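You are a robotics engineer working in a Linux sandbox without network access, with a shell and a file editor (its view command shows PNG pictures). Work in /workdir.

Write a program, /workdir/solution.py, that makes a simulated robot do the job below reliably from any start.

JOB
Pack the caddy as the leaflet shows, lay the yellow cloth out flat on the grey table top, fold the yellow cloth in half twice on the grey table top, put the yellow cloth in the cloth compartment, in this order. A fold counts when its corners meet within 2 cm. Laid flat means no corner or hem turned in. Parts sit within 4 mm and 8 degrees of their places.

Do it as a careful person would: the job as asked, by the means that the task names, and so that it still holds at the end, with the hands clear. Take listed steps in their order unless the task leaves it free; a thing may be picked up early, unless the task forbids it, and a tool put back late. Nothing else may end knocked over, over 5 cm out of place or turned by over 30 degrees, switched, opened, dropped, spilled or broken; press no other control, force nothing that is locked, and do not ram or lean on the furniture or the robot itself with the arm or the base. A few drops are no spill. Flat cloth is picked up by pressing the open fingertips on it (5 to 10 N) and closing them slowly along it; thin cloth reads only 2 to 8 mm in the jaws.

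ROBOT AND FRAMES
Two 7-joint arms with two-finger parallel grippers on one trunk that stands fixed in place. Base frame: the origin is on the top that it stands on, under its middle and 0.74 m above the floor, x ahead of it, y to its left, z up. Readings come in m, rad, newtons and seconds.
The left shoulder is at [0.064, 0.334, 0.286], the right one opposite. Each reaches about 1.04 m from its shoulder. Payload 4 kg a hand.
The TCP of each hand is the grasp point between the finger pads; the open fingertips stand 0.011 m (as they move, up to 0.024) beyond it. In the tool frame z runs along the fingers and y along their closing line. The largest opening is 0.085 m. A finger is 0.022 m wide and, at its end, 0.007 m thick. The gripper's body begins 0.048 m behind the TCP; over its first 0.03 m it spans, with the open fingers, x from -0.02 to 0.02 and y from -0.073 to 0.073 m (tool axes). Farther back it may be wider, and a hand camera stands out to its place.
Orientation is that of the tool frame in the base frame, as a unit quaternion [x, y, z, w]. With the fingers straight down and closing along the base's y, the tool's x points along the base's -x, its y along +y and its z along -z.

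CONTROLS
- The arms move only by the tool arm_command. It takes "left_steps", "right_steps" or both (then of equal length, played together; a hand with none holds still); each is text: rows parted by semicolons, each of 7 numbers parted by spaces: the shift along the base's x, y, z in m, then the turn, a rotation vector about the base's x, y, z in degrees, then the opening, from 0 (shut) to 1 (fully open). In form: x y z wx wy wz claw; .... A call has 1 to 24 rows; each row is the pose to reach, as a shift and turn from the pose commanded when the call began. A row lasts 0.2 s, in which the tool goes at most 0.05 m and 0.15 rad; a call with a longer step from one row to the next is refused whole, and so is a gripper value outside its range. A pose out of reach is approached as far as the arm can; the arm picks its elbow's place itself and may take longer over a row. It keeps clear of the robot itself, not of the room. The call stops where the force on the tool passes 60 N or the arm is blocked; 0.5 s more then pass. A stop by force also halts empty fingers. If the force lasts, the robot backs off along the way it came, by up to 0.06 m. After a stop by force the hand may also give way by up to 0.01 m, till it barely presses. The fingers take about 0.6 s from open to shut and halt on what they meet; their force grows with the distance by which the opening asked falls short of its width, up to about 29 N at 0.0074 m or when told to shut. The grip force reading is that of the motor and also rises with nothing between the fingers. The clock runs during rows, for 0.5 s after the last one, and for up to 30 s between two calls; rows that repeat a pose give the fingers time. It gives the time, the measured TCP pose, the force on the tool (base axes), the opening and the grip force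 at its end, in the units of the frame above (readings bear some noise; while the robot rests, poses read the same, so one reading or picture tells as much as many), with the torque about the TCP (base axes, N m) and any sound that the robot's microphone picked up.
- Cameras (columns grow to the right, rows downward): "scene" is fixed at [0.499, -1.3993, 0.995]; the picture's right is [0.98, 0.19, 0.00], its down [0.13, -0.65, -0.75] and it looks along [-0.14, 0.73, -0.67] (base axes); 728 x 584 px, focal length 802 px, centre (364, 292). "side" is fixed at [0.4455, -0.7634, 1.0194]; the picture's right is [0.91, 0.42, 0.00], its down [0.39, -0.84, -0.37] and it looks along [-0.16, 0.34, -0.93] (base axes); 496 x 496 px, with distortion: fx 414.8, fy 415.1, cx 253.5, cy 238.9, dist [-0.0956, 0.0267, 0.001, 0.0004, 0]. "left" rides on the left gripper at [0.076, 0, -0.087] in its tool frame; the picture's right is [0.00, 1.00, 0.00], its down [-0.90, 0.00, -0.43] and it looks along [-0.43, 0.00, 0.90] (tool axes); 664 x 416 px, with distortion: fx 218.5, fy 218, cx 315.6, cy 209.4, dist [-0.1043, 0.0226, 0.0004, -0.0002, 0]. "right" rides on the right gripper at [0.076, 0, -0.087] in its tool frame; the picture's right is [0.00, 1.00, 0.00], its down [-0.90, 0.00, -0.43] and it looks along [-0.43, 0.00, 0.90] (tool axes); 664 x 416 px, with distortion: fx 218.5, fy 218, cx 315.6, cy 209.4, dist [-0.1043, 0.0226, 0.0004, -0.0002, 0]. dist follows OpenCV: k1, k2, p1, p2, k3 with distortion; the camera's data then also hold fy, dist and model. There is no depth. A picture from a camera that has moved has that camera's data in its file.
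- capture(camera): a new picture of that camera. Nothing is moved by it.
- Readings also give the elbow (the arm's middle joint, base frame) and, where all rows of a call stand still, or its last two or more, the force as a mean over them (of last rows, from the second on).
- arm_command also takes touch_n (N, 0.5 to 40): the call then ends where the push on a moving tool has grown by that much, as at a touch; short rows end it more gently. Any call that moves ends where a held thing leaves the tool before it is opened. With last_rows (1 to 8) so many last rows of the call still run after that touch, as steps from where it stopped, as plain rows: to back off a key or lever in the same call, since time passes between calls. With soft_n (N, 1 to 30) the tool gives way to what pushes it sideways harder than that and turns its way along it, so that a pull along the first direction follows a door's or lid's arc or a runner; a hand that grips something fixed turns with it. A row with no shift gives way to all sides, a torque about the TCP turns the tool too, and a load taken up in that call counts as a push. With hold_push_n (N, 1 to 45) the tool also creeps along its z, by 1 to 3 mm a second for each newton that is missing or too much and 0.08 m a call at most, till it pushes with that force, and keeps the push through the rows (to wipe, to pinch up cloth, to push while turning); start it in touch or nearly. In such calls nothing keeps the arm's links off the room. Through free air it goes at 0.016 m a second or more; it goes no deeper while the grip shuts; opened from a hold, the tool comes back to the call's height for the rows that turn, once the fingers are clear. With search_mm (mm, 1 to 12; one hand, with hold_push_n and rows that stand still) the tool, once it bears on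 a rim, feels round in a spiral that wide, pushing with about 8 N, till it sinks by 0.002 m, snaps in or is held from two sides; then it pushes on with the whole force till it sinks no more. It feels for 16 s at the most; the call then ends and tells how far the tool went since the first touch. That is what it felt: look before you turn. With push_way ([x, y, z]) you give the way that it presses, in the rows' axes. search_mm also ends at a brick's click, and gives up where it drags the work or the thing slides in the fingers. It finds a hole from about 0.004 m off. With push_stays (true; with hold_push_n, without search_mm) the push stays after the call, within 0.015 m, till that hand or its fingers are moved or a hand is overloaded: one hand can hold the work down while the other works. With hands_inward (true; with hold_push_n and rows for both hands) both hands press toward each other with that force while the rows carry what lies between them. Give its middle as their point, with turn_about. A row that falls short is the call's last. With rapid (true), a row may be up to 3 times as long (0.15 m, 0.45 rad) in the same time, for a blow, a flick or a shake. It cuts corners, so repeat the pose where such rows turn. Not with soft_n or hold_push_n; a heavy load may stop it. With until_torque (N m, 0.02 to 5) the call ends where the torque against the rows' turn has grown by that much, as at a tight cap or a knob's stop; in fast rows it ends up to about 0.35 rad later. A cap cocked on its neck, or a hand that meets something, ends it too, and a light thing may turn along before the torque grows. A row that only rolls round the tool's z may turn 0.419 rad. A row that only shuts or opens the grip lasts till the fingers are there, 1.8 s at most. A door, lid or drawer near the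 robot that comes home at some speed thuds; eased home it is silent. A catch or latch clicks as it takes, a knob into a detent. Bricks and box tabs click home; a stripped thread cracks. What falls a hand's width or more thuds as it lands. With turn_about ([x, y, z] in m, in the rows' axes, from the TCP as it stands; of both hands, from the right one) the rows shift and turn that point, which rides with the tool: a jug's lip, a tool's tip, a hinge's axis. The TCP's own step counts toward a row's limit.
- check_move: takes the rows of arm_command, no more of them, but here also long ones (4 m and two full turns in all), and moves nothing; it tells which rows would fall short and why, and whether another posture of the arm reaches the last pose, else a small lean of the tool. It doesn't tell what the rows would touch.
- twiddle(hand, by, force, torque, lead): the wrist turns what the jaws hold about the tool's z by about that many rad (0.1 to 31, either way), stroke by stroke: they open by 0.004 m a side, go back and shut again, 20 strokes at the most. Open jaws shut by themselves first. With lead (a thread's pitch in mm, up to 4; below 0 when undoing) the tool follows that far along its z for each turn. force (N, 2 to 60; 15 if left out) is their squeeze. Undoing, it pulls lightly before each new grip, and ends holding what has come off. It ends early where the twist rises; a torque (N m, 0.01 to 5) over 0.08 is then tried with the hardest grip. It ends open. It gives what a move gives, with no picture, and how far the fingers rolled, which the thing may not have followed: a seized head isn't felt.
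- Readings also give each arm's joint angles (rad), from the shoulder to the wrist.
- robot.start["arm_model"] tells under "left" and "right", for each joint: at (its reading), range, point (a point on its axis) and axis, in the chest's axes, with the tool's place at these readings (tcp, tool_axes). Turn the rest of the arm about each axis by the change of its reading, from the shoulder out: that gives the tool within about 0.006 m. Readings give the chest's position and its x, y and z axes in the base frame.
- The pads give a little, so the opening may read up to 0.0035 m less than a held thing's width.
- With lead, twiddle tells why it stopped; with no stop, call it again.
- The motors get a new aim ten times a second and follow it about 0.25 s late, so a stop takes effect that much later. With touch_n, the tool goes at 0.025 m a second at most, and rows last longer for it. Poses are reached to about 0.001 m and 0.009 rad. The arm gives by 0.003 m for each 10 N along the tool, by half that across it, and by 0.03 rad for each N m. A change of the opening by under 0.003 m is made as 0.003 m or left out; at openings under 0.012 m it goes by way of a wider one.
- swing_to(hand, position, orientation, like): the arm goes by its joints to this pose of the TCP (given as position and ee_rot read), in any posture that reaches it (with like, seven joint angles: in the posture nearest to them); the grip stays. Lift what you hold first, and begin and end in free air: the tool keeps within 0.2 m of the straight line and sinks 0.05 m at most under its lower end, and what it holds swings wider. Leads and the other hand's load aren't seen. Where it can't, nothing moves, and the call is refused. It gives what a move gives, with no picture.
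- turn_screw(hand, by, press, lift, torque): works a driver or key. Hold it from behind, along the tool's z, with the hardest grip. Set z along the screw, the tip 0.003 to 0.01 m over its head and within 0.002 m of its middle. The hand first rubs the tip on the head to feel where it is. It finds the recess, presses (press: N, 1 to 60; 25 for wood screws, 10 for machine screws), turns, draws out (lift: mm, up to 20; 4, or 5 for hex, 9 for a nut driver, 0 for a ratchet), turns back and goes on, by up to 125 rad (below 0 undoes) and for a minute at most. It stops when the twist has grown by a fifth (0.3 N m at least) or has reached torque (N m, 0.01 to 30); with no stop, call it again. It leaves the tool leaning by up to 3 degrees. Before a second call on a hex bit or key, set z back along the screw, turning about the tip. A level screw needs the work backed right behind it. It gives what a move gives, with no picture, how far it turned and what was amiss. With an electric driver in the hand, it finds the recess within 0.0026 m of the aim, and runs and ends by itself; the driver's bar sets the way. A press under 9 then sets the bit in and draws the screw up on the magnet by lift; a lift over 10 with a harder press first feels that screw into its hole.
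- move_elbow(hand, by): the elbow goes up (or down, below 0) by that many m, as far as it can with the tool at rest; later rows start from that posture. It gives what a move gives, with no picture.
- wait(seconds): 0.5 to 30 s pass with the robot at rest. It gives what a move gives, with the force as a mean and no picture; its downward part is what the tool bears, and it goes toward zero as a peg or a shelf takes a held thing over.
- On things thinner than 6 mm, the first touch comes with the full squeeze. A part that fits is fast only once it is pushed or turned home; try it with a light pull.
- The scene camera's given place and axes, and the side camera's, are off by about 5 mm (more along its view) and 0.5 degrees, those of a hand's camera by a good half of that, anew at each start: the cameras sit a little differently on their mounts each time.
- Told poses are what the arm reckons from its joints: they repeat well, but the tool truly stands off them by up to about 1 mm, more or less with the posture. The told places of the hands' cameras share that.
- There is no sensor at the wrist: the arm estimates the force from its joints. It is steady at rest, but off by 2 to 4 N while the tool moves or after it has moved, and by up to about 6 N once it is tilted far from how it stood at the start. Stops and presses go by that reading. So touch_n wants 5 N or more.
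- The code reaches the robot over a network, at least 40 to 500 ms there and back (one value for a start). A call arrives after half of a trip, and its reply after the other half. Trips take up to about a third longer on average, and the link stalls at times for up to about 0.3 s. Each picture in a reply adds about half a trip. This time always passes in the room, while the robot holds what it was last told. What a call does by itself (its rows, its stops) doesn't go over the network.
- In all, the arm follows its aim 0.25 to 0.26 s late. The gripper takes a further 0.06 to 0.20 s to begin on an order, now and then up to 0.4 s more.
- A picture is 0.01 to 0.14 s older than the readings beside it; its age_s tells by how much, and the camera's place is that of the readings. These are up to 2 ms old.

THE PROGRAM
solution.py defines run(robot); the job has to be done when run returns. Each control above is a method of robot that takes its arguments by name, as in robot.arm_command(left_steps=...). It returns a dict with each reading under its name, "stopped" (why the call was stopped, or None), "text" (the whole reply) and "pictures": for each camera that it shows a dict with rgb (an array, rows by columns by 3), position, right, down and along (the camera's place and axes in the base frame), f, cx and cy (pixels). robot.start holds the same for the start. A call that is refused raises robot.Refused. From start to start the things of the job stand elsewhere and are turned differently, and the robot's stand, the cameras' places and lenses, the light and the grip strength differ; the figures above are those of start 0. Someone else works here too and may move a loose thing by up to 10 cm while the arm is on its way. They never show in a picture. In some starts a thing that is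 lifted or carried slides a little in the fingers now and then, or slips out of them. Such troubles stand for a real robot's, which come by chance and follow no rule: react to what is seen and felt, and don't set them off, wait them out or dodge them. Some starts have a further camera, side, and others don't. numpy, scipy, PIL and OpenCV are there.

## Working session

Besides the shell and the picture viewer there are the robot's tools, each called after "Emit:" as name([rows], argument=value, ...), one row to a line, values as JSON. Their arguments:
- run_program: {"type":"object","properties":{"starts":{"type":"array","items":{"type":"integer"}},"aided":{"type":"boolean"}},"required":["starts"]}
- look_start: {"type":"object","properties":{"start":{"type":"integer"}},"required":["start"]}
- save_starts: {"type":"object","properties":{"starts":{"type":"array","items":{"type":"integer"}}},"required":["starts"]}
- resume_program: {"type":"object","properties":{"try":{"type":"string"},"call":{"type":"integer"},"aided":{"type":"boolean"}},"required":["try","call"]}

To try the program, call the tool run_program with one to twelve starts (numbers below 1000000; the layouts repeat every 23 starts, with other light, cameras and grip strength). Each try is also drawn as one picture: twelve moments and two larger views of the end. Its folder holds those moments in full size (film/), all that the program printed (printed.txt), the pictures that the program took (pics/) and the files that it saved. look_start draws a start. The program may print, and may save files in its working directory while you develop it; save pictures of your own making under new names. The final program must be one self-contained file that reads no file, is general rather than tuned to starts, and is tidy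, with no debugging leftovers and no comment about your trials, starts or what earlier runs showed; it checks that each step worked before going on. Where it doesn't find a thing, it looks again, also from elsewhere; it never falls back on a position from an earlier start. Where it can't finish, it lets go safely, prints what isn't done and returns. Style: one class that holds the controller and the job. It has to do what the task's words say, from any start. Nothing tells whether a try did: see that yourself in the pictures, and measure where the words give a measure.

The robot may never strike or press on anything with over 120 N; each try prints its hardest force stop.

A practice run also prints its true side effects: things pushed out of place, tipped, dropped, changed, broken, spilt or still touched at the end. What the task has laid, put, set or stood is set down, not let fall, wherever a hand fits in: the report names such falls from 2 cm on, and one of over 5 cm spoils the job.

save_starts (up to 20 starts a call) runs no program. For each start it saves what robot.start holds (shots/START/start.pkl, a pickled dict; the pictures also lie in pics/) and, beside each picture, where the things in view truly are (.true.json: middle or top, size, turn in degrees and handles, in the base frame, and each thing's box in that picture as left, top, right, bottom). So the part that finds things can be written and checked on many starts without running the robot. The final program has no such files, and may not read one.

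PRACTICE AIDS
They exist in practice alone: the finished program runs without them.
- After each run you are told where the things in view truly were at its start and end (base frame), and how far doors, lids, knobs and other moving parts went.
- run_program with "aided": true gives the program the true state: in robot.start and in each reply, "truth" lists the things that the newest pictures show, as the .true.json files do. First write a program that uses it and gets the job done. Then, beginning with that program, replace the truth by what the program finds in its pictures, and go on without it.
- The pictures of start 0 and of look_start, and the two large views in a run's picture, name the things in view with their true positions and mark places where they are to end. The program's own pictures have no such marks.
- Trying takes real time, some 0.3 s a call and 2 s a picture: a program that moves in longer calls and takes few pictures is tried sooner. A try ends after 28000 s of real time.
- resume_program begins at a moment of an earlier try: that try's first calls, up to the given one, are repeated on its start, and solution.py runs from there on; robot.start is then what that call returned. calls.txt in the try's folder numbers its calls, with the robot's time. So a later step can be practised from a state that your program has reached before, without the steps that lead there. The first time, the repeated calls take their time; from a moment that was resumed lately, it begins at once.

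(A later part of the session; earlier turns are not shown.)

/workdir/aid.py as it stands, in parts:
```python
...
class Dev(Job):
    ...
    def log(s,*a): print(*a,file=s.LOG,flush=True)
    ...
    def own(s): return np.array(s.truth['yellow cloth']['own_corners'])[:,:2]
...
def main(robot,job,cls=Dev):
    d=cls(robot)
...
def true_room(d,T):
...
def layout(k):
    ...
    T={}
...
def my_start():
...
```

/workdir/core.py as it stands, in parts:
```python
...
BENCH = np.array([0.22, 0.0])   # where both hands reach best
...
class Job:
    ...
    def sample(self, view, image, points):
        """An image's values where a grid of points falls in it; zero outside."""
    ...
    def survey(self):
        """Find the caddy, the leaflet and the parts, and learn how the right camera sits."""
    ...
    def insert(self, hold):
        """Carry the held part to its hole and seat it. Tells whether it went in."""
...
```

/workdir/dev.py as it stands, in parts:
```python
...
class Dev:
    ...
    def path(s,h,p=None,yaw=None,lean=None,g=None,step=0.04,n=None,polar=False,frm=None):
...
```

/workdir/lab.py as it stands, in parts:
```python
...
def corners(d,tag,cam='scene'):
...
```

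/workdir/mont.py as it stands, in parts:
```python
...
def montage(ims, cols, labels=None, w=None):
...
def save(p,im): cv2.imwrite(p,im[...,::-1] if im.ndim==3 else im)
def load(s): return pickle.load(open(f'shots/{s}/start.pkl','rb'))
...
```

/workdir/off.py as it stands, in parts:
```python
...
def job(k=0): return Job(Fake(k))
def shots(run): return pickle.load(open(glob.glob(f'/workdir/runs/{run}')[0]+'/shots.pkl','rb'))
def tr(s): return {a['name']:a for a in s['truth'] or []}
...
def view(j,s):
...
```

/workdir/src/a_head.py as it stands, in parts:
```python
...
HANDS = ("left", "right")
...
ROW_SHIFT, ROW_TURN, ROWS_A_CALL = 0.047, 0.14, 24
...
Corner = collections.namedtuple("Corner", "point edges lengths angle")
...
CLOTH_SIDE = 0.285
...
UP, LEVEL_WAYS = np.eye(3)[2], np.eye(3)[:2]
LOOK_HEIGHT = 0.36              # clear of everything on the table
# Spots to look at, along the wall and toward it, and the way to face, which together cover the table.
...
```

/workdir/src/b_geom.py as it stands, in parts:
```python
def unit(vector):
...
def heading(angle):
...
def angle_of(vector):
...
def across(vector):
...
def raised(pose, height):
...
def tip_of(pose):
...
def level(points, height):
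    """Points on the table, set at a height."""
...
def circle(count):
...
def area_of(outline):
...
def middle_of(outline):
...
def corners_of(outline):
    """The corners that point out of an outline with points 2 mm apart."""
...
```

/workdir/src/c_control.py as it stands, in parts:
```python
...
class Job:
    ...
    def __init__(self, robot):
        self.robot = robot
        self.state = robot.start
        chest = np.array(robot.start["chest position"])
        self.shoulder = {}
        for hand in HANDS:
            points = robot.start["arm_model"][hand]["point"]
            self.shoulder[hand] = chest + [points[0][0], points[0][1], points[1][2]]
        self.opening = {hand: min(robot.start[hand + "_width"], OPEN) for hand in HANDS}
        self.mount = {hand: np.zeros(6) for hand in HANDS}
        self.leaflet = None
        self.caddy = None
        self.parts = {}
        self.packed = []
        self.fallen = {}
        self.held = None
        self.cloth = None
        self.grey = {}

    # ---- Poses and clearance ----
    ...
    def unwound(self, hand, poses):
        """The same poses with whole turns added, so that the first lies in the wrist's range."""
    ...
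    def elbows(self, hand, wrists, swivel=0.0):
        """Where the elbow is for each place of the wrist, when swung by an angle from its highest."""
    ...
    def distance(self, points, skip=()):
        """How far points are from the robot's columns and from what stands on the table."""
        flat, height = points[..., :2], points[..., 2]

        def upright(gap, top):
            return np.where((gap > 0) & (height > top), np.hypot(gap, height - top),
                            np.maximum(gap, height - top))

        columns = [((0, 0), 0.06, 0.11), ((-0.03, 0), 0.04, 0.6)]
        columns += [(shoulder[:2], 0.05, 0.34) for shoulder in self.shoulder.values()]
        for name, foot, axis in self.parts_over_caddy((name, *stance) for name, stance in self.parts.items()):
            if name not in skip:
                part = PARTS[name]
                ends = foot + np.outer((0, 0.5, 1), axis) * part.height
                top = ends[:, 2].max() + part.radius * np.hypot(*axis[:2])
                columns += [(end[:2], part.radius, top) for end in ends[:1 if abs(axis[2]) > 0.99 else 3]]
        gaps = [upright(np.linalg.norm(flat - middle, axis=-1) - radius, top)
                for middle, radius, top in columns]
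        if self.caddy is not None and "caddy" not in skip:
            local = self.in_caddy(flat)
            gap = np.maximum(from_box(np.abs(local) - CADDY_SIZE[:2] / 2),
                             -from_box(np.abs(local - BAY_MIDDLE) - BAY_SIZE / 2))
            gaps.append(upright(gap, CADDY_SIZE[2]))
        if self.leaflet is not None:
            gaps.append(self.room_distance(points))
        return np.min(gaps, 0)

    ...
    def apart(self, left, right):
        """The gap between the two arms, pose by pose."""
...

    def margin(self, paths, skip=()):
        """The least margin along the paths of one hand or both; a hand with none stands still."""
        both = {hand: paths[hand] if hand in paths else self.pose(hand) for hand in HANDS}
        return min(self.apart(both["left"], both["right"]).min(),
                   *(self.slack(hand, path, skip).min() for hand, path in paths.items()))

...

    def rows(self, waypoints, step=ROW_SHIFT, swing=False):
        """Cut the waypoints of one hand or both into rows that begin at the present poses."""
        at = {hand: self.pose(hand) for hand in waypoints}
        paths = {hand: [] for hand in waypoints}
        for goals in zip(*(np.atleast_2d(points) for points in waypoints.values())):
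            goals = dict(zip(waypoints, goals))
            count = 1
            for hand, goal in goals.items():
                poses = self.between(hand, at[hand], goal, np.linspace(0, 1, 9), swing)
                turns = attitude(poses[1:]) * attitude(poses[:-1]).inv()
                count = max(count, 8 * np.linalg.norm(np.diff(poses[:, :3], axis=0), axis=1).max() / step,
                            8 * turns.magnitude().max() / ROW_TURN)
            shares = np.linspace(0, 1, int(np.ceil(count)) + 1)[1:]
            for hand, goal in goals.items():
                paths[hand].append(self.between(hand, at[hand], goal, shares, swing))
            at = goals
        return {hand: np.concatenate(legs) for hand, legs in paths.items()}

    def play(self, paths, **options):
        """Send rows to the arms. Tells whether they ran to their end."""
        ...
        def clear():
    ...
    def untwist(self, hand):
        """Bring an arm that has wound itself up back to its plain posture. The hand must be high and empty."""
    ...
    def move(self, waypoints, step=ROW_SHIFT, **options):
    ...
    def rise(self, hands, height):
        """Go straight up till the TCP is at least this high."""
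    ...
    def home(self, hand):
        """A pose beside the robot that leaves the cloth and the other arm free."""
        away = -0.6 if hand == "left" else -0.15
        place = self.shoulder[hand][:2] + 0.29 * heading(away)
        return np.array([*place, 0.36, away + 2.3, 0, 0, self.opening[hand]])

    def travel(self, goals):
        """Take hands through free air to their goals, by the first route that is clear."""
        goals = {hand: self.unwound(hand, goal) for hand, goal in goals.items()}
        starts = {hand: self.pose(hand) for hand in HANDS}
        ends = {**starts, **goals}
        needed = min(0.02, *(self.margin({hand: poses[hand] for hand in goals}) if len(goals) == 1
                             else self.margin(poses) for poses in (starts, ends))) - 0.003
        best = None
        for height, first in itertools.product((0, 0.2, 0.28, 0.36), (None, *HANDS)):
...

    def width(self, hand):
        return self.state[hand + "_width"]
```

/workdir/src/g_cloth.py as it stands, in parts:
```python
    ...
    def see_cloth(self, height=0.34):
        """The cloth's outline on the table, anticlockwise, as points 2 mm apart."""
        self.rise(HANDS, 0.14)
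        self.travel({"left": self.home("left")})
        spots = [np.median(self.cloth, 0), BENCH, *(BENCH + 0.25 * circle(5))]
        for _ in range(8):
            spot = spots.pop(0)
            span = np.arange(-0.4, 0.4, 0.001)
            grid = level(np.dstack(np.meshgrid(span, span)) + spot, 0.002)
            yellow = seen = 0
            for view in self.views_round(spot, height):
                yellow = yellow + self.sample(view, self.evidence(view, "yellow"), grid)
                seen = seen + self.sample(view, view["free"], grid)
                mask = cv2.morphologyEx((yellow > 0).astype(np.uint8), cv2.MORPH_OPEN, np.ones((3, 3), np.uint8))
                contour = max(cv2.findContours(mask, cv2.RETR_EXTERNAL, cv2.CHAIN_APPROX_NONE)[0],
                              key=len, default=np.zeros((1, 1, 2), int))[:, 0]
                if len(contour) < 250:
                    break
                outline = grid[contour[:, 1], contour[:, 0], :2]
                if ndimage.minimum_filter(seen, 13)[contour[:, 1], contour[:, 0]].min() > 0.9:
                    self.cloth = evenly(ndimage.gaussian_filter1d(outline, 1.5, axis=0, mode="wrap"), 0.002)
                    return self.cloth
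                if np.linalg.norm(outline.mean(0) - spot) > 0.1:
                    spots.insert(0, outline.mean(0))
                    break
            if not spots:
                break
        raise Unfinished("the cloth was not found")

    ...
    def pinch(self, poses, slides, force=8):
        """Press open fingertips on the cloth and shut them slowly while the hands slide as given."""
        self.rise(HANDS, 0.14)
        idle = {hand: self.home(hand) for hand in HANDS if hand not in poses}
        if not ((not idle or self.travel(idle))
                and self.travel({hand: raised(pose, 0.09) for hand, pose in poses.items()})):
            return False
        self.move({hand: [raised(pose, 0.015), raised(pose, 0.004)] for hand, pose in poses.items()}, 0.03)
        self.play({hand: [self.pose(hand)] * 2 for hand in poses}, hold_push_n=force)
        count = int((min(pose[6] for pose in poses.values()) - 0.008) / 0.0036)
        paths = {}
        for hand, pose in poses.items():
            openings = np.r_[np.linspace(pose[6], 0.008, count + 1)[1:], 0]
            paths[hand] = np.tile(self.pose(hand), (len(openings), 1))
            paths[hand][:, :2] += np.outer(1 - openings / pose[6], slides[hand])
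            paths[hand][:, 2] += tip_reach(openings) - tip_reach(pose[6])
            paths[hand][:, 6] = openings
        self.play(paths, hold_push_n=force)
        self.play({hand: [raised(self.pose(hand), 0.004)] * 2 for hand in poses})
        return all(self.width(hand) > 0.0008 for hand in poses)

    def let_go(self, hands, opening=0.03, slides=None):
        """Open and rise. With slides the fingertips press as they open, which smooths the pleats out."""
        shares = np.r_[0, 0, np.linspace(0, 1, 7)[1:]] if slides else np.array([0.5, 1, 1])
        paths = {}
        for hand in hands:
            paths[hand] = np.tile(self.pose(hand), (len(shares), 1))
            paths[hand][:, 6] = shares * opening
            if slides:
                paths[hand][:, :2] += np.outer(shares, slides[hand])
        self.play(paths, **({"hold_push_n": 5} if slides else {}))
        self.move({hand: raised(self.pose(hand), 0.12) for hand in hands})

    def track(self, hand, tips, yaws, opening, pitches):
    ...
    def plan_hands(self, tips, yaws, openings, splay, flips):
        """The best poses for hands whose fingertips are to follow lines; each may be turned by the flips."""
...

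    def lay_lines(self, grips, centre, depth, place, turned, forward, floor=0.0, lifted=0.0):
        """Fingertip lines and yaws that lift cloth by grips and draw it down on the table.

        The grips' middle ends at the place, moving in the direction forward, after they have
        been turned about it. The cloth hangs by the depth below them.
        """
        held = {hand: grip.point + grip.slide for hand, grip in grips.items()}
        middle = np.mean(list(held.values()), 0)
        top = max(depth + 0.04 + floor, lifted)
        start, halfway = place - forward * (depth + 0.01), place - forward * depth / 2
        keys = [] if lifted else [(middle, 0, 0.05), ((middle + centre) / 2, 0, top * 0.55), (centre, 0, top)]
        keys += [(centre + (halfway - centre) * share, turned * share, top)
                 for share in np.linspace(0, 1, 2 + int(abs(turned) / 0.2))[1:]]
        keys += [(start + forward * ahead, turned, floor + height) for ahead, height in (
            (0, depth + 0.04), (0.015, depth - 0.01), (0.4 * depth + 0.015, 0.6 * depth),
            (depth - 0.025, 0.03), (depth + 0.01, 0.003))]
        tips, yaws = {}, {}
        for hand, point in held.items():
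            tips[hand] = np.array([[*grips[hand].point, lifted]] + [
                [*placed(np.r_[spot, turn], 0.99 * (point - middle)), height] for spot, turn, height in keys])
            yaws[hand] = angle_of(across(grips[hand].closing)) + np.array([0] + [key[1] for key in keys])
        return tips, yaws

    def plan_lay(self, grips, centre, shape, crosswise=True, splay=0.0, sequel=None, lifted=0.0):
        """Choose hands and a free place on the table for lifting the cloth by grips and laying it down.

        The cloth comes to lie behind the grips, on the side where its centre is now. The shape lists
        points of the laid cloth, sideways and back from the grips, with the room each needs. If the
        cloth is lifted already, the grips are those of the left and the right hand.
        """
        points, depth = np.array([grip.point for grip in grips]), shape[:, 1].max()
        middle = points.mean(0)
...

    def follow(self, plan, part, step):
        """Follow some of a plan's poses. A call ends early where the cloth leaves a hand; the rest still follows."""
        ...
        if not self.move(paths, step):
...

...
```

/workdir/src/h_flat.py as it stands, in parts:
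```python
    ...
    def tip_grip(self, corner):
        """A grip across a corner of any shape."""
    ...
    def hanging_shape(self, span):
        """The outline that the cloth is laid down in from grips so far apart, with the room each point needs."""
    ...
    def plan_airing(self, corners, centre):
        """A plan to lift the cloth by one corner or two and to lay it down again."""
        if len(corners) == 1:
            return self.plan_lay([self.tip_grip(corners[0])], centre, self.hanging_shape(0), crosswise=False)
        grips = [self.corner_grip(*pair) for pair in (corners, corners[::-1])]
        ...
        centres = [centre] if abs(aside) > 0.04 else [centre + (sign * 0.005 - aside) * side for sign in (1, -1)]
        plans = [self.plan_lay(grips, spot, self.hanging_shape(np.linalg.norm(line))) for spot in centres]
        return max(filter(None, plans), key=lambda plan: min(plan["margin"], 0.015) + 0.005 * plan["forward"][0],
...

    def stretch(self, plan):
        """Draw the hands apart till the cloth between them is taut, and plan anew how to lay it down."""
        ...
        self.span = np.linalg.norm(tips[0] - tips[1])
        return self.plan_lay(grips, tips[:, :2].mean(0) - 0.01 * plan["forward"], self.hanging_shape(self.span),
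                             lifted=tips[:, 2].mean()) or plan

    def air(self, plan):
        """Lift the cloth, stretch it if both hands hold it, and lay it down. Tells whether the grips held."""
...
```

```bash
cd /workdir && cat > t13.py <<'EOF'
from off import *
from aid import true_room
for st in range(23):
    j=job(st); true_room(j,layout(st)); best={}
    for deg in range(0,360,15):
        f=heading(np.radians(deg)); a=across(f); b=0
        for off in np.arange(-.3,.3,.01):
            s=np.arange(-.6,.6,.005); base=BENCH+a*off+s[:,None]*f
            cloth=np.min([j.distance(level(base+a*k,0.0)) for k in np.linspace(-.1425,.1425,13)],0)>-0.005
            hands=np.min([j.distance(level(base+a*k-f*.012,h))-r for k in (-.115,.115) for h,r in((.02,.02),(.1,.035))],0)>0
            lab,n=ndimage.label(cloth&(base@heading(np.pi/4)>-.1)&(np.linalg.norm(base-BENCH,axis=1)<.35))
            k=lab[120]
            if k:
                idx=np.flatnonzero(lab==k); ok=idx[hands[idx]]
                if len(ok): b=max(b,(ok.max()-idx.min())*.005)
        best[deg]=b
    print(st,np.round(j.leaflet[:2],2),' '.join(f'{d}:{v*100:.0f}' for d,v in best.items() if v>.3))
EOF
python3 t13.py; python3 - <<'EOF'
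import sys; sys.path.insert(0,'/workdir')
from off import *
J=job(); ims=[]
for run,i in (('035_start5',6),('035_start2',6),('035_start10',6),('035_start6',6)):
    s=shots(run)[i]; J.mount['right']=s['mount']; v=view(J,s); N=400; sp=np.linspace(.1,-.1,N); G=np.dstack(np.meshgrid(sp,sp,indexing='ij'))
    im=J.sample(v,v['rgb'],level(G,0.0)); 
    for r in (.02,.04,.06): cv2.circle(im,(200,200),int(r*2000),(255,0,0),1)
    ims.append(im); print(v['origin'])
save('v/a.png',montage(ims,4,['']*4))
EOF
```

```text
0 [ 0.43 -0.14] 0:40 15:38 30:38 45:52 60:50 75:52 90:56 105:65 120:55 135:56 150:44 165:41 180:40 195:40 210:38 225:54 240:52 255:55 270:55 285:62 300:54 315:53 330:46 345:41
1 [ 0.42 -0.11] 0:38 15:38 30:38 45:52 60:50 75:52 90:56 105:65 120:52 135:52 150:44 165:39 180:38 195:40 210:38 225:54 240:52 255:55 270:56 285:66 300:50 315:50 330:46 345:39
2 [ 0.38 -0.06] 0:34 15:35 30:36 45:36 60:50 75:52 90:56 105:65 120:45 135:46 150:44 165:34 180:34 195:36 210:38 225:38 240:52 255:55 270:54 285:66 300:44 315:44 330:44 345:35
3 [ 0.41 -0.08] 0:36 15:37 30:37 45:38 60:50 75:52 90:56 105:65 120:48 135:49 150:45 165:37 180:36 195:38 210:38 225:42 240:52 255:55 270:56 285:66 300:47 315:46 330:46 345:37
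4 [ 0.37 -0.04] 0:34 15:34 30:36 45:36 60:50 75:52 90:55 105:65 120:42 135:44 150:45 165:34 180:34 195:35 210:38 225:38 240:52 255:55 270:54 285:64 300:42 315:44 330:42 345:36
5 [ 0.4  -0.15] 0:36 15:37 30:38 45:52 60:50 75:52 90:56 105:65 120:52 135:52 150:44 165:38 180:38 195:39 210:38 225:54 240:52 255:55 270:57 285:66 300:49 315:50 330:46 345:38
6 [ 0.39 -0.08] 0:35 15:35 30:36 45:38 60:50 75:52 90:56 105:65 120:46 135:48 150:43 165:35 180:34 195:37 210:38 225:38 240:52 255:55 270:55 285:66 300:45 315:46 330:44 345:35
7 [ 0.41 -0.09] 0:38 15:36 30:37 45:52 60:50 75:52 90:56 105:65 120:50 135:50 150:44 165:38 180:37 195:38 210:38 225:54 240:52 255:55 270:57 285:66 300:48 315:49 330:46 345:38
8 [ 0.46 -0.14] 0:42 15:40 30:41 45:52 60:50 75:52 90:56 105:65 120:56 135:57 150:45 165:44 180:42 195:40 210:41 225:54 240:52 255:55 270:55 285:65 300:56 315:56 330:46 345:44
9 [ 0.44 -0.11] 0:40 15:38 30:38 45:52 60:50 75:52 90:56 105:65 120:52 135:54 150:45 165:41 180:40 195:40 210:38 225:54 240:52 255:55 270:56 285:66 300:52 315:52 330:46 345:41
10 [ 0.35 -0.05] 0:32 15:32 30:35 45:36 60:32 75:52 90:55 105:38 120:41 135:43 150:45 165:30 180:31 195:34 210:37 225:38 240:32 255:53 270:51 285:38 300:39 315:44 330:45 345:34
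11 [ 0.39 -0.14] 0:36 15:37 30:38 45:52 60:50 75:52 90:56 105:48 120:51 135:52 150:44 165:36 180:38 195:39 210:38 225:54 240:52 255:55 270:55 285:50 300:48 315:51 330:46 345:36
12 [ 0.36 -0.05] 0:32 15:34 30:36 45:36 60:50 75:52 90:55 105:65 120:42 135:44 150:44 165:32 180:32 195:34 210:38 225:38 240:52 255:55 270:55 285:66 300:40 315:44 330:42 345:34
13 [ 0.44 -0.13] 0:40 15:38 30:38 45:52 60:50 75:52 90:56 105:65 120:54 135:55 150:44 165:42 180:40 195:40 210:38 225:54 240:52 255:55 270:55 285:65 300:53 315:52 330:46 345:42
14 [ 0.34 -0.08] 15:32 30:35 45:36 60:32 75:52 90:54 105:38 120:42 135:42 150:38 195:34 210:38 225:38 240:32 255:54 270:55 285:38 300:40 315:41 330:40
15 [ 0.38 -0.05] 0:34 15:36 30:36 45:36 60:50 75:52 90:56 105:65 120:44 135:46 150:44 165:34 180:34 195:36 210:38 225:38 240:52 255:55 270:55 285:66 300:44 315:45 330:43 345:36
16 [ 0.42 -0.13] 0:38 15:38 30:38 45:52 60:50 75:52 90:56 105:65 120:52 135:54 150:44 165:40 180:39 195:40 210:38 225:54 240:52 255:55 270:57 285:66 300:51 315:51 330:46 345:40
17 [ 0.39 -0.06] 0:34 15:35 30:36 45:37 60:50 75:52 90:56 105:65 120:46 135:46 150:43 165:34 180:34 195:36 210:38 225:38 240:52 255:55 270:55 285:66 300:44 315:46 330:44 345:35
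18 [ 0.38 -0.05] 0:34 15:34 30:36 45:36 60:50 75:52 90:54 105:65 120:44 135:45 150:45 165:34 180:34 195:36 210:38 225:38 240:52 255:55 270:55 285:66 300:43 315:44 330:45 345:34
19 [ 0.4  -0.11] 0:36 15:36 30:36 45:40 60:50 75:52 90:55 105:64 120:49 135:50 150:44 165:37 180:36 195:38 210:38 225:54 240:52 255:55 270:55 285:65 300:47 315:47 330:46 345:37
20 [ 0.44 -0.13] 0:40 15:39 30:38 45:52 60:50 75:52 90:56 105:65 120:54 135:55 150:44 165:42 180:40 195:40 210:38 225:54 240:52 255:55 270:57 285:66 300:53 315:52 330:46 345:42
21 [ 0.45 -0.17] 0:41 15:40 30:44 45:52 60:50 75:52 90:56 105:65 120:58 135:58 150:44 165:44 180:42 195:40 210:42 225:54 240:52 255:55 270:56 285:66 300:56 315:56 330:46 345:44
22 [ 0.35 -0.02] 0:33 15:32 30:34 45:36 60:32 75:52 90:55 105:36 120:39 135:43 150:45 165:33 180:32 195:32 210:36 225:38 240:32 255:54 270:54 285:36 300:38 315:43 330:45 345:35
[ 0.232  -0.196   0.4255]
[ 0.1407 -0.1503  0.426 ]
[ 0.2102 -0.1318  0.4269]
[ 0.1772 -0.1625  0.4261]
```

View /workdir/v/a.png

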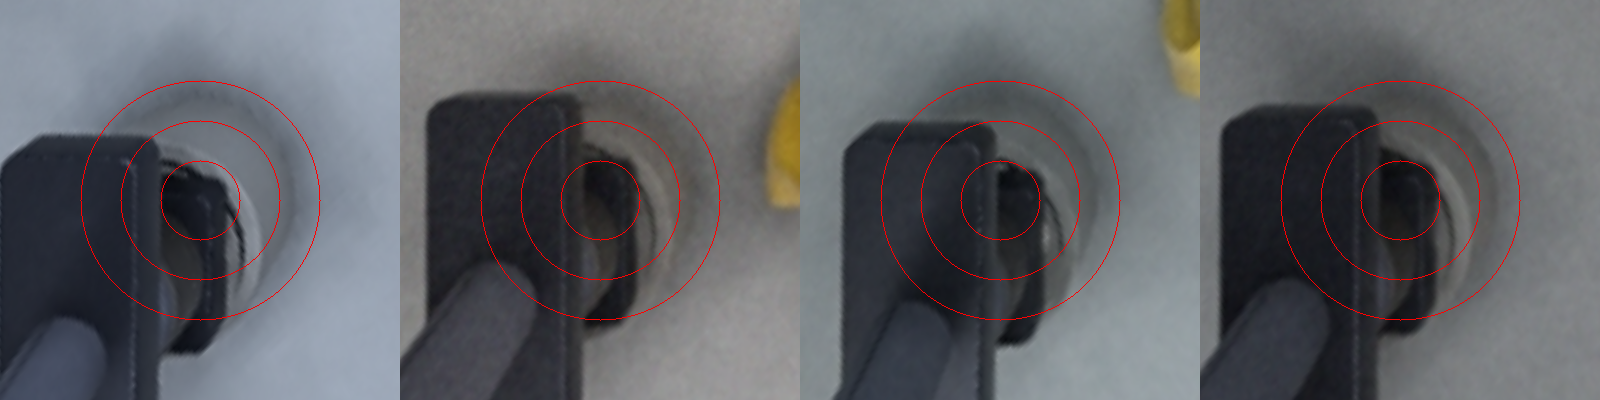

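```bash
cd /workdir && cat > ca.py <<'EOF'
"""corner feature analysis"""
from off import *
def states(runs):
    J=job()
    for rr in sorted(sum([glob.glob(f'runs/{r}') for r in runs],[])):
        prev=None
        for i,s in enumerate(pickle.load(open(rr+'/shots.pkl','rb'))):
            if 'outline' not in s or 'yellow cloth' not in tr(s): continue
            C=np.array(tr(s)['yellow cloth']['own_corners'])
            if prev is not None and np.abs(C-prev).max()<.004: continue
            prev=C; J.mount['right']=s['mount']; yield rr[5:8]+'/'+rr[14:]+f':{i}',J,view(J,s),s,C
def feats(J,v,o,k):
    sp=np.arange(-.06,.0601,.001); G=np.dstack(np.meshgrid(sp,sp))+k.point
    V=np.log(J.sample(v,v['rgb'].astype(np.float32)[...,:2].sum(2),level(G,.002))+5)
    m=np.zeros(V.shape,np.uint8); cv2.fillPoly(m,[np.round((o-k.point+.06)*1000).astype(np.int32)],1)
    din=ndimage.distance_transform_edt(m); dout=ndimage.distance_transform_edt(1-m); r=np.linalg.norm(G-k.point,axis=2)
    ins=(din>3.5); S=ndimage.gaussian_filter(V*ins,2)/np.maximum(ndimage.gaussian_filter(ins*1.,2),1e-3); gr=np.hypot(*np.gradient(S))
    a=ins&(r<.035); b=ins&(r<.055)
    near=(dout>3)&(dout<7)&(r<.03); far=(dout>18)&(dout<28)&(r<.05)
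    # sharpness of the tip: distance from the tip to where its two edges' lines meet
    i=np.linalg.norm(o-k.point,axis=1).argmin(); L=[]
    for w in(1,-1):
        P=o[(i+w*np.arange(4,18))%len(o)]; c=P.mean(0); d=np.linalg.svd(P-c)[2][0]; L.append((c,d,np.std((P-c)@across(d))))
    t=np.linalg.lstsq(np.c_[L[0][1],-L[1][1]],L[1][0]-L[0][0],rcond=None)[0]; gap=np.linalg.norm(L[0][0]+t[0]*L[0][1]-k.point)
    return dict(off=abs(k.angle-np.pi/2),acute=max(np.pi/2-k.angle,0),minl=min(k.lengths.min(),.12),maxl=min(k.lengths.max(),.2),g35=np.log(gr[a].mean()+1e-3) if a.any() else -4,g55=np.log(gr[b].mean()+1e-3),shadow=np.median(V[far])-np.median(V[near]),gap=min(gap,.015),wob=L[0][2]+L[1][2],far=np.linalg.norm(k.point-middle_of(o)))
if __name__=='__main__':
    X=[];Y=[];A=[];names=[]
    for name,J,v,s,C in states(sys.argv[1:]):
        o=s['outline']
        for k in corners_of(o):
            f=feats(J,v,o,k); X.append(list(f.values())); Y.append(np.linalg.norm(C[:,:2]-k.point,axis=1).min()<.012); A.append(area_of(o)/.285**2); names.append(name)
    X=np.array(X);Y=np.array(Y);A=np.array(A); print(len(Y),Y.mean())
    def auc(x,y): return (x[y][:,None]>x[~y]).mean()
    for lo,hi in((0,.4),(.4,1.1)):
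        m=(A>lo)&(A<=hi); print('area',lo,hi,m.sum(),Y[m].mean(),{n:round(auc(X[m,i],Y[m]),2) for i,n in enumerate(f)})
    Z=(X-X.mean(0))/X.std(0); w=optimize.minimize(lambda w:np.logaddexp(0,-(2*Y-1)*(Z@w[1:]+w[0])).sum()+.5*w[1:]@w[1:],np.zeros(len(f)+1)).x
    print({n:(round(a,2),round(a/b,1)) for n,a,b in zip(f,w[1:],X.std(0))},auc(Z@w[1:],Y),auc((Z@w[1:])[A<.4],Y[A<.4])); print('mean true',X[Y].mean(0),'\nfalse',X[~Y].mean(0))
    sc=Z@w[1:]+w[0]; names=np.array(names)
    print('top-1 right',np.mean([Y[names==n][sc[names==n].argmax()] for n in set(names[A<.4])]))
EOF
python3 ca.py '034_*' '035_*'
```

```text
369 0.5365853658536586
area 0 0.4 195 0.37948717948717947 {'off': np.float64(0.48), 'acute': np.float64(0.5), 'minl': np.float64(0.54), 'maxl': np.float64(0.47), 'g35': np.float64(0.33), 'g55': np.float64(0.36), 'shadow': np.float64(0.18), 'gap': np.float64(0.55), 'wob': np.float64(0.43), 'far': np.float64(0.58)}
area 0.4 1.1 174 0.7126436781609196 {'off': np.float64(0.46), 'acute': np.float64(0.51), 'minl': np.float64(0.59), 'maxl': np.float64(0.42), 'g35': np.float64(0.34), 'g55': np.float64(0.33), 'shadow': np.float64(0.3), 'gap': np.float64(0.5), 'wob': np.float64(0.47), 'far': np.float64(0.77)}
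{'off': (np.float64(-0.12), np.float64(-0.3)), 'acute': (np.float64(1.33), np.float64(4.5)), 'minl': (np.float64(0.48), np.float64(14.8)), 'maxl': (np.float64(-0.43), np.float64(-7.4)), 'g35': (np.float64(-0.52), np.float64(-0.9)), 'g55': (np.float64(-0.37), np.float64(-0.8)), 'shadow': (np.float64(-1.18), np.float64(-13.3)), 'gap': (np.float64(-0.31), np.float64(-76.2)), 'wob': (np.float64(0.55), np.float64(686.0)), 'far': (np.float64(0.46), np.float64(11.9))} 0.8841041998936736 0.8784900603082422
mean true [ 0.3772  0.2495  0.0821  0.1452 -4.537  -4.525   0.0497  0.0056  0.001   0.1557] 
false [ 0.421   0.0636  0.0624  0.1238 -4.2096 -4.2017  0.1189  0.0043  0.0012  0.1251]
top-1 right 0.8292682926829268
```

```bash
cd /workdir && cp -r src src_bak_035 && python3 - <<'EOF'
p='src/c_control.py'; s=open(p).read()
s=s.replace("columns = [((0, 0), 0.06, 0.11), ((-0.03, 0), 0.04, 0.6)]","columns = [((0, 0), 0.052, 0.11), ((-0.03, 0), 0.04, 0.6)]")
s=s.replace('''    def rows(self, waypoints, step=ROW_SHIFT, swing=False):
        """Cut the waypoints of one hand or both into rows that begin at the present poses."""
        at = {hand: self.pose(hand) for hand in waypoints}
''','''    def rows(self, waypoints, step=ROW_SHIFT, swing=False, starts=None):
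        """Cut the waypoints of one hand or both into rows that begin at the starts, or at the present poses."""
        at = starts or {hand: self.pose(hand) for hand in waypoints}
''')
old=s[s.index('    def travel(self'):s.index('    def width(self')]
new='''    def route(self, starts, goals):
        """Rows through free air that take hands from their starts to their goals; None if no way is clear."""
        ends = {**starts, **goals}

        def margin(poses):
            return self.margin({hand: poses[hand] for hand in goals}, standing=starts)

        needed = min(0.02, margin(starts), margin(ends)) - 0.003
        best = None
        for height, first in itertools.product((0, 0.2, 0.28, 0.36), (None, *HANDS)):
            if first and len(goals) == 1:
                continue
            waypoints = {}
            for hand in goals:
                start, end = (raised(pose, max(height - pose[2], 0))
                              for pose in (starts[hand], ends[hand]))
                middle = [] if first is None else [end if hand == first else start]
                waypoints[hand] = ([start, *middle, end, ends[hand]] if height
                                   else [*middle, end])
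            paths = self.rows(waypoints, swing=True, starts=starts)
            if best is None or margin(paths) > best[0] + 0.002:
                best = margin(paths), paths
            if best[0] >= needed:
                break
        return best[1] if best[0] >= min(needed, 0) - 0.005 else None

    def travel(self, goals, detour=True):
        """Take hands through free air to their goals, by way of their homes if need be."""
        goals = {hand: self.unwound(hand, goal) for hand, goal in goals.items()}
        paths = self.route({hand: self.pose(hand) for hand in HANDS}, goals)
        if paths is None:
            return detour and self.go_home() and self.travel(goals, False)
        played = self.play(paths)
        for hand in goals:
            if hand == "left" or self.held is None:
                self.untwist(hand)
        return played and all(np.linalg.norm(self.pose(hand)[:3] - goal[:3]) < 0.01 for hand, goal in goals.items())

    def go_home(self):
        return any(all(self.travel({hand: self.home(hand) for hand in hands}, False) for hands in order)
                   for order in ([HANDS], [["right"], ["left"]], [["left"], ["right"]]))

'''
s=s.replace(old,new)
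s=s.replace('''    def margin(self, paths, skip=()):
        """The least margin along the paths of one hand or both; a hand with none stands still."""
        both = {hand: paths[hand] if hand in paths else self.pose(hand) for hand in HANDS}
''','''    def margin(self, paths, skip=(), standing=None):
        """The least margin along the paths of one hand or both; a hand with none stands still."""
        both = {**(standing or {hand: self.pose(hand) for hand in HANDS}), **paths}
''')
s=s.replace('''        return np.array([*place, 0.36, away + 2.3, 0, 0, self.opening[hand]])''','''        return self.unwound(hand, [*place, 0.36, away + 2.3, 0, 0, self.opening[hand]])''')
open(p,'w').write(s)

p='src/a_head.py'; s=open(p).read()
s=s.replace("LOOK_HEIGHT = 0.36 ","HOVER = 0.11                    # the hands' height over cloth before they come down and after they let go\nLOOK_HEIGHT = 0.36 ")
open(p,'w').write(s)

p='src/g_cloth.py'; s=open(p).read()
s=s.replace("self.rise(HANDS, 0.14)","self.rise(HANDS, HOVER)")
s=s.replace('''"""The cloth's outline on the table, anticlockwise, as points 2 mm apart."""''','''"""The cloth's outline on the table, anticlockwise, as points 2 mm apart, and a view of it."""''')
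s=s.replace("                    return self.cloth\n","                    return self.cloth, view\n")
s=s.replace("self.travel({hand: raised(pose, 0.09) for hand, pose in poses.items()})","self.travel({hand: raised(pose, HOVER - pose[2]) for hand, pose in poses.items()})")
s=s.replace("        self.move({hand: raised(self.pose(hand), 0.12) for hand in hands})\n","        self.rise(hands, HOVER)\n")
s=s.replace("def lay_lines(self, grips, centre, depth, place, turned, forward, floor=0.0, lifted=0.0):","def lay_lines(self, grips, centre, depth, place, turned, forward, drag=0.0, floor=0.0, lifted=0.0):")
s=s.replace("been turned about it. The cloth hangs by the depth below them.","been turned about it. The cloth hangs by the depth below them; its hem is first swept along the table by the drag.")
s=s.replace("start, halfway = place - forward * (depth + 0.01), place - forward * depth / 2","halfway = place - forward * (depth + drag) / 2")
old=s[s.index("        keys += [(start + forward * ahead"):s.index("        tips, yaws = {}, {}")]
s=s.replace(old,'''        keys += [(place - forward * back, turned, floor + height) for back, height in (
            (depth + drag + 0.01, depth + 0.04), (depth + drag + 0.005, depth + 0.01), (depth - 0.03, depth - 0.035),
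            (0.035, 0.03), (0, 0.003))]
''')
old=s[s.index("    def plan_lay(self"):s.index("    def follow(self")]
new='''    def plan_lay(self, grips, centre, shape, drags=(0,), crosswise=True, splay=0.0, sequel=None, lifted=0.0):
        """Choose hands and a free place on the table for lifting the cloth by grips and laying it down.

        The cloth comes to lie behind the grips, on the side where its centre is now. The shape lists
        points of the laid cloth, sideways and back from the grips, with the room each needs. If the
        cloth is lifted already, the grips are those of the left and the right hand.
        """
        points, depth = np.array([grip.point for grip in grips]), shape[:, 1].max()
        middle = points.mean(0)
        forward = unit(middle - centre)
        if len(grips) == 2:
            forward = across(unit(points[1] - points[0]))
            forward *= np.sign(forward @ (middle - centre))
        shifts = np.array(list(itertools.product(np.arange(-0.06, 0.08, 0.01), np.arange(-0.1, 0.09, 0.02))))
        candidates = []
        for angle, drag in itertools.product(np.radians(np.arange(0, 360, 15)), drags):
            ahead = heading(angle)
            turned = (angle - angle_of(forward) + np.pi) % (2 * np.pi) - np.pi
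            if lifted and abs(turned) > 0.8:
                continue
            places = BENCH + shifts + ahead * depth / 2
            swept = np.r_[shape, shape[shape[:, 1] == depth] * (1, 1, 0) + (0, drag, 0)]
            outline = places[:, None] + swept[:, :1] * across(ahead) - swept[:, 1:2] * ahead
            room = np.min([self.distance(level(outline, height)) - need
                           for height, need in ((0.0, 0.005), (0.09, swept[:, 2]))], (0, 2))
            worth = (np.minimum(room, 0) + 0.3 * np.clip(room, 0, 0.02) - 0.06 * np.linalg.norm(shifts, axis=1)
                     - 0.002 * abs(turned) - 0.015 * ahead[1 if crosswise else 0] ** 2 + 0.25 * drag)
            candidates += [(worth[k], places[k], ahead, turned, drag) for k in np.argsort(-worth)[:9:4]]
        best = None
        for worth, place, ahead, turned, drag in sorted(candidates, key=lambda item: -item[0])[:40]:
            if best and worth + 0.02 < best[0] + 0.003:
                break
            worth += sequel(place, ahead) if sequel else 0
            for hands in [HANDS] if lifted else itertools.permutations(HANDS, len(grips)):
                shared = dict(zip(hands, grips))
                tips, yaws = self.lay_lines(shared, centre, depth, place, turned, ahead, drag, lifted=lifted)
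                if len(hands) == 2 and min(tips["left"][:, 1] - tips["right"][:, 1]) < -0.06:
                    continue
                score, margin, paths = self.plan_hands(
                    tips, yaws, {hand: grip.opening for hand, grip in shared.items()}, splay,
                    (0,) if lifted else (0, np.pi))
                if best is None or worth + score > best[0]:
                    best = worth + score, {"paths": paths, "grips": shared, "margin": margin, "drag": drag,
                                           "place": place, "forward": ahead, "turned": turned}
        if best is None or best[1]["margin"] < -0.003:
            return None
        hovering = {hand: raised(path[0], HOVER - path[0][2]) for hand, path in best[1]["paths"].items()}
        return best[1] if lifted or self.route({hand: self.home(hand) for hand in HANDS}, hovering) else None

'''
s=s.replace(old,new)
open(p,'w').write(s)

p='src/h_flat.py'; s=open(p).read()
s=s.replace("return self.plan_lay([self.tip_grip(corners[0])], centre, self.hanging_shape(0), crosswise=False)",
 """grip = self.tip_grip(corners[0])
            return self.plan_lay([grip], grip.point + self.FLIP * 0.1 * across(grip.closing) * -1, self.hanging_shape(0), crosswise=False)""")
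s=s.replace("self.hanging_shape(np.linalg.norm(line))) for","self.hanging_shape(np.linalg.norm(line)), self.DRAGS) for")
s=s.replace("self.hanging_shape(self.span),\n","self.hanging_shape(self.span), self.DRAGS,\n")
old=s[s.index("    def air(self"):]
new='''    def shake(self, plan):
        swings = np.outer((0.05, -0.05, 0.05, -0.05, 0.02, 0, 0, 0, 0), np.r_[plan["forward"], np.zeros(5)])
        self.play({hand: self.pose(hand) + swings for hand in plan["paths"]}, rapid=True)

    def air(self, plan):
        """Lift the cloth, stretch it if both hands hold it, and lay it down. Tells whether the grips held."""
        hands = list(plan["paths"])
        if not self.pinch({hand: path[0] for hand, path in plan["paths"].items()},
                          {hand: grip.slide for hand, grip in plan["grips"].items()}):
            self.let_go(hands, 0.04)
            return False
        if self.follow(plan, slice(1, -5), 0.03) and len(hands) == 2:
            plan = self.stretch(plan)
            self.follow(plan, slice(1, -5), 0.03)
        if self.SHAKE:
            self.shake(plan)
        self.plan = plan
        self.released = np.array([tip_of(path[-1])[:2] for path in plan["paths"].values()])
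        return self.lay(plan, spread=True)

    def rate_corner(self, view, outline, corner):
        """The log of the chance that a corner of the outline is one of the cloth's own, lying alone.

        Such a corner is smooth, stands out from the heap and casts no shadow on the table.
        """
        span = np.arange(-0.06, 0.0601, 0.001)
        offsets = np.dstack(np.meshgrid(span, span))
        reach = np.linalg.norm(offsets, axis=2)
        light = np.log(self.sample(view, view["rgb"][..., :2].sum(2, np.float32), level(corner.point + offsets, 0.002)) + 5)
        cloth = cv2.fillPoly(np.zeros(reach.shape, np.uint8), [np.int32(1000 * (outline - corner.point) + 60.5)], 1)
        inside, outside = ndimage.distance_transform_edt(cloth) > 3.5, ndimage.distance_transform_edt(1 - cloth)
        rim, table = (outside > 3) & (outside < 7) & (reach < 0.03), (outside > 18) & (outside < 28) & (reach < 0.05)
        shadow = np.median(light[table]) - np.median(light[rim])
        smooth = ndimage.gaussian_filter(light * inside, 2) / (ndimage.gaussian_filter(inside * 1.0, 2) + 1e-6)
        rough = np.log(np.hypot(*np.gradient(smooth))[inside & (reach < 0.05)].mean() + 0.001) + 4.4
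        odds = (0.6 - 13 * np.clip(shadow, 0, 0.3) - 1.6 * rough + 3 * np.clip(np.pi / 2 - corner.angle, -0.3, 0.3)
                + 12 * (min(np.linalg.norm(corner.point - middle_of(outline)), 0.18) - 0.13) + 10 * (min(*corner.lengths, 0.1) - 0.03))
        return -np.logaddexp(0, -np.nan_to_num(odds, nan=-3)) - 0.1 * rough

    def beside(self, outline, corner, way):
        """A spot on the outline a little way from a corner, as a corner to grip."""
        index = np.linalg.norm(outline - corner.point, axis=1).argmin() + 30 * way
        behind, point, ahead = outline[(index + np.array([-10, 0, 10])) % len(outline)]
        edges = np.array([unit(ahead - point), unit(behind - point)])
        return Corner(point, edges, np.zeros(2), (angle_of(edges[1]) - angle_of(edges[0])) % (2 * np.pi))

    def choices(self, view, outline, stuck):
        """The corners to lift the cloth by, one or two at a time, with the most promising first."""
        share = area_of(outline) / CLOTH_SIDE ** 2
        rated = [(self.rate_corner(view, outline, corner), corner) for corner in corners_of(outline)]
        options = [(rate - 1 - (len(self.released) == 1) - 20 * max(share - 0.45, 0) + 5 * stuck, [corner]) for rate, corner in rated]
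        for (rate, corner), (other_rate, other) in itertools.combinations(sorted(rated, key=lambda item: -item[0]), 2):
            line = other.point - corner.point
            length = np.linalg.norm(line)
            worth = rate + other_rate
            again = [np.linalg.norm(self.released - end.point, axis=1).min(initial=1) < 0.06 for end in (corner, other)]
            worth -= 0.15 * sum(again) + (1.5 if share < 0.6 else 0) * (all(again) and len(self.released) == 2)
            if length > 0.32:
                options += [(worth - 0.7 - 20 * max(share - 0.5, 0), [corner, self.beside(outline, other, way)]) for way in (1, -1)]
            elif length > 0.12:
                sides = (outline - corner.point) @ across(unit(line))
                bulge = min(sides.max(), -sides.min())
                options.append((worth + 1.5 * np.exp(-((length - CLOTH_SIDE) / 0.035) ** 2 - (bulge / 0.03) ** 2), [corner, other]))
        return [option[1] for option in sorted(options, key=lambda option: self.dice.normal(0, 0.1) - option[0])]
'''
s=s.replace(old,new)
open(p,'w').write(s)
p='src/c_control.py'; s=open(p).read()
s=s.replace("        self.grey = {}\n","        self.released = np.zeros((0, 2))\n        self.dice = np.random.default_rng(0)\n        self.grey = {}\n")
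open(p,'w').write(s)
EOF
cat > solution.py <<'EOF'
import sys; sys.path.insert(0,'/workdir')
from lab import *
def see(d,tag):
    d.tag=tag; o,v=d.see_cloth(); d.tag=''; d.shots[-1]['outline']=o
    print(f"{tag} a{area_of(o)/.285**2:.2f}",end=' ')
    return o,v
class D(Dev):
    def lay(s,plan,**k):
        s.tag='hang'; s.robot.capture(camera='scene'); s.tag=''; return Dev.lay(s,plan,**k)
def job(d):
    d.survey(); rng=np.random.default_rng(my_start()); hist=[]; avoid=None
    for i in range(9):
        o,v=see(d,f'S{i}'); a=area_of(o)/.285**2; hist.append(a); shot=d.shots[-1]
        if i==8: break
        d.FLIP=(1,-1)[my_start()%2]; d.SHAKE=rng.integers(2); d.DRAGS=((0,),(.02,.04,.06))[rng.integers(3)>0]
        stuck=a<.6 and len(hist)>2 and max(hist[-2:])<hist[-3]+.05
        if stuck: hist=[]
        for n,pick in enumerate(d.choices(v,o,stuck)[:8]):
            plan=d.plan_airing(pick,middle_of(o))
            if plan: break
        C=d.own(); ids=''.join(str(np.linalg.norm(C-k.point,axis=1).argmin()) if np.linalg.norm(C-k.point,axis=1).min()<.02 else '-' for k in pick)
        shot['grips']=list(plan['grips'].values()); d.span=0; d.plan=plan
        r=d.air(plan); p=d.plan; print(f"#{n}[{ids}] s{d.span*100:.0f} f{np.degrees(angle_of(p['forward'])):.0f} d{p['drag']*100:.0f}"+' shake'*d.SHAKE+' flip'*(len(pick)==1 and d.FLIP<0),'' if r else 'FAIL',end='| ')
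def run(robot): main(robot,job,D)
EOF
python3 build.py && cat > dry.py <<'EOF'
from off import *
class R:
    class Refused(Exception): pass
    def __init__(s,j): s.j=j
    def arm_command(s,**k):
        j=s.j; st=dict(j.state)
        for h in HANDS:
            if h+'_steps' in k:
                T=np.array([r.split() for r in k[h+'_steps'].split(';')],float); assert len(T)<=24
                assert np.linalg.norm(np.diff(np.r_[np.zeros((1,3)),T[:,:3]],axis=0),axis=1).max()<(.15 if k.get('rapid') else .05)
                r=T[-1]; st[h+'_position']=list(st[h+'_position']+r[:3]); st[h+'_ee_rot']=list((Rotation.from_rotvec(r[3:6],degrees=True)*Rotation.from_quat(st[h+'_ee_rot'])).as_quat()); st[h+'_width']=max(r[6]*.085,.002)
                st[h+'_elbow']=j.elbows(h,np.array(st[h+'_position'])-Rotation.from_quat(st[h+'_ee_rot']).apply([0,0,.31]))
        st['stopped']=None; return st
    def swing_to(s,**k): return s.j.state
    move_elbow=wait=swing_to
EOF
cat > t12.py <<'EOF'
from ca import *
from dry import R
from aid import true_room
for name,j,v,s,C in states(sys.argv[1:]):
    true_room(j,layout(int(name[4:].split(':')[0]))); j.robot=R(j); o=s['outline']; t=time.time(); j.FLIP=1; j.SHAKE=1; j.DRAGS=(.02,.04,.06); j.released=np.zeros((0,2))
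    for n,pick in enumerate(j.choices(v,o,False)[:8]):
        plan=j.plan_airing(pick,middle_of(o))
        if plan: break
    ids=''.join(str(np.linalg.norm(C[:,:2]-k.point,axis=1).argmin()) if np.linalg.norm(C[:,:2]-k.point,axis=1).min()<.02 else '-' for k in pick)
    t=time.time()-t
    print(name,'a%.2f'%(area_of(o)/.285**2),n,ids,plan and '%s m%.3f f%.0f d%.2f %.1fs %s'%(''.join(h[0] for h in plan['paths']),plan['margin'],np.degrees(angle_of(plan['forward'])),plan['drag'],t,j.air(plan)),end=' | ')
EOF
python3 t12.py '035_*'
```

```text
035/1:6 a0.21 0 02 lr m0.007 f-15 d0.06 1.2s True | 035/1:7 a0.39 0 12 lr m0.023 f-15 d0.06 0.2s True | 035/1:8 a0.84 0 12 lr m0.020 f-15 d0.06 0.1s True | 035/1:9 a0.89 0 21 lr m0.019 f180 d0.06 0.2s True | 035/1:10 a0.94 1 23 lr m0.021 f-15 d0.06 0.3s True | 035/1:11 a0.85 0 23 lr m0.020 f-15 d0.06 0.2s True | 035/1:12 a0.91 1 23 lr m0.021 f-15 d0.06 0.3s True | 035/10:6 a0.21 0 2- rl m0.001 f-90 d0.06 0.7s True | 035/10:7 a0.38 0 0 r m0.039 f90 d0.00 0.1s True | 035/10:9 a0.46 0 23 rl m0.014 f180 d0.02 0.3s True | 035/10:10 a0.47 0 21 rl m0.007 f180 d0.04 0.3s True | 035/10:11 a0.46 1 10 rl m0.010 f180 d0.06 0.7s True | 035/10:13 a0.47 0 12 rl m0.013 f0 d0.02 0.6s True | 035/11:6 a0.19 0 -2 lr m0.010 f-15 d0.06 1.0s True | 035/11:8 a0.32 1 0- lr m0.017 f-15 d0.06 0.8s True | 035/11:9 a0.64 0 12 lr m0.005 f180 d0.06 0.4s True | 035/11:10 a0.61 0 12 lr m0.012 f165 d0.06 0.2s True | 035/11:11 a0.91 0 10 rl m0.022 f165 d0.06 0.2s True | 035/11:12 a0.95 0 10 rl m0.023 f165 d0.06 0.2s True | 035/11:13 a0.94 0 01 lr m0.023 f165 d0.06 0.2s True | 035/12:6 a0.19 0 02 rl m0.016 f90 d0.06 1.1s True | 035/12:7 a0.42 0 21 rl m0.018 f180 d0.06 0.2s True | 035/2:6 a0.22 1 2 r m0.024 f90 d0.00 0.7s True | 035/2:7 a0.40 0 2- rl m0.017 f0 d0.06 0.3s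 True | 035/2:9 a0.48 0 03 lr m0.012 f180 d0.06 0.2s True | 035/2:10 a0.79 0 23 rl m0.020 f180 d0.06 0.2s True | 035/2:11 a0.82 0 -2 lr m0.019 f180 d0.06 0.2s True | 035/2:12 a0.84 0 21 rl m0.020 f-15 d0.06 0.1s True | 035/2:13 a0.85 0 12 lr m0.010 f-15 d0.06 0.3s True | 035/4:6 a0.24 1 2 r m0.041 f90 d0.00 1.2s True | 035/4:8 a0.37 0 3- rl m0.019 f0 d0.06 0.5s True | 035/4:11 a0.40 0 01 rl m0.019 f180 d0.04 0.2s True | 035/4:12 a0.43 0 30 lr m0.018 f0 d0.04 0.3s True | 035/4:13 a0.41 0 10 rl m0.016 f0 d0.06 0.3s True | 035/5:6 a0.22 1 3 l m0.029 f-90 d0.00 0.8s True | 035/5:7 a0.50 0 3- rl m0.022 f165 d0.06 0.2s True | 035/5:8 a0.54 0 3- rl m0.023 f165 d0.06 0.1s True | 035/5:9 a0.53 0 3- rl m0.021 f-15 d0.06 0.1s True | 035/5:11 a0.44 0 10 lr m0.013 f165 d0.06 0.2s True | 035/5:12 a0.44 0 01 rl m0.008 f165 d0.06 0.3s True | 035/5:13 a0.76 0 10 lr m0.019 f165 d0.06 0.1s True | 035/6:6 a0.20 2 2 r m0.023 f90 d0.00 2.3s True | 035/6:7 a0.27 0 0 l m0.072 f-90 d0.00 0.1s True | 035/6:8 a0.67 0 30 lr m0.011 f-15 d0.06 0.2s True | 035/6:11 a0.74 0 30 lr m0.019 f-15 d0.06 0.1s True | 035/6:12 a0.73 0 0- lr m0.018 f180 d0.06 0.2s True | 035/6:15 a0.41 1 01 lr m0.018 f165 d0.06 0.2s True | 035/8:6 a0.19 0 2 r m0.030 f90 d0.00 0.1s True | 035/8:7 a0.33 0 30 rl m0.018 f15 d0.06 0.3s True | 035/8:8 a0.97 0 12 lr m0.021 f180 d0.06 0.1s True | 035/9:6 a0.21 2 - r m0.029 f-90 d0.00 2.3s True | 
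```

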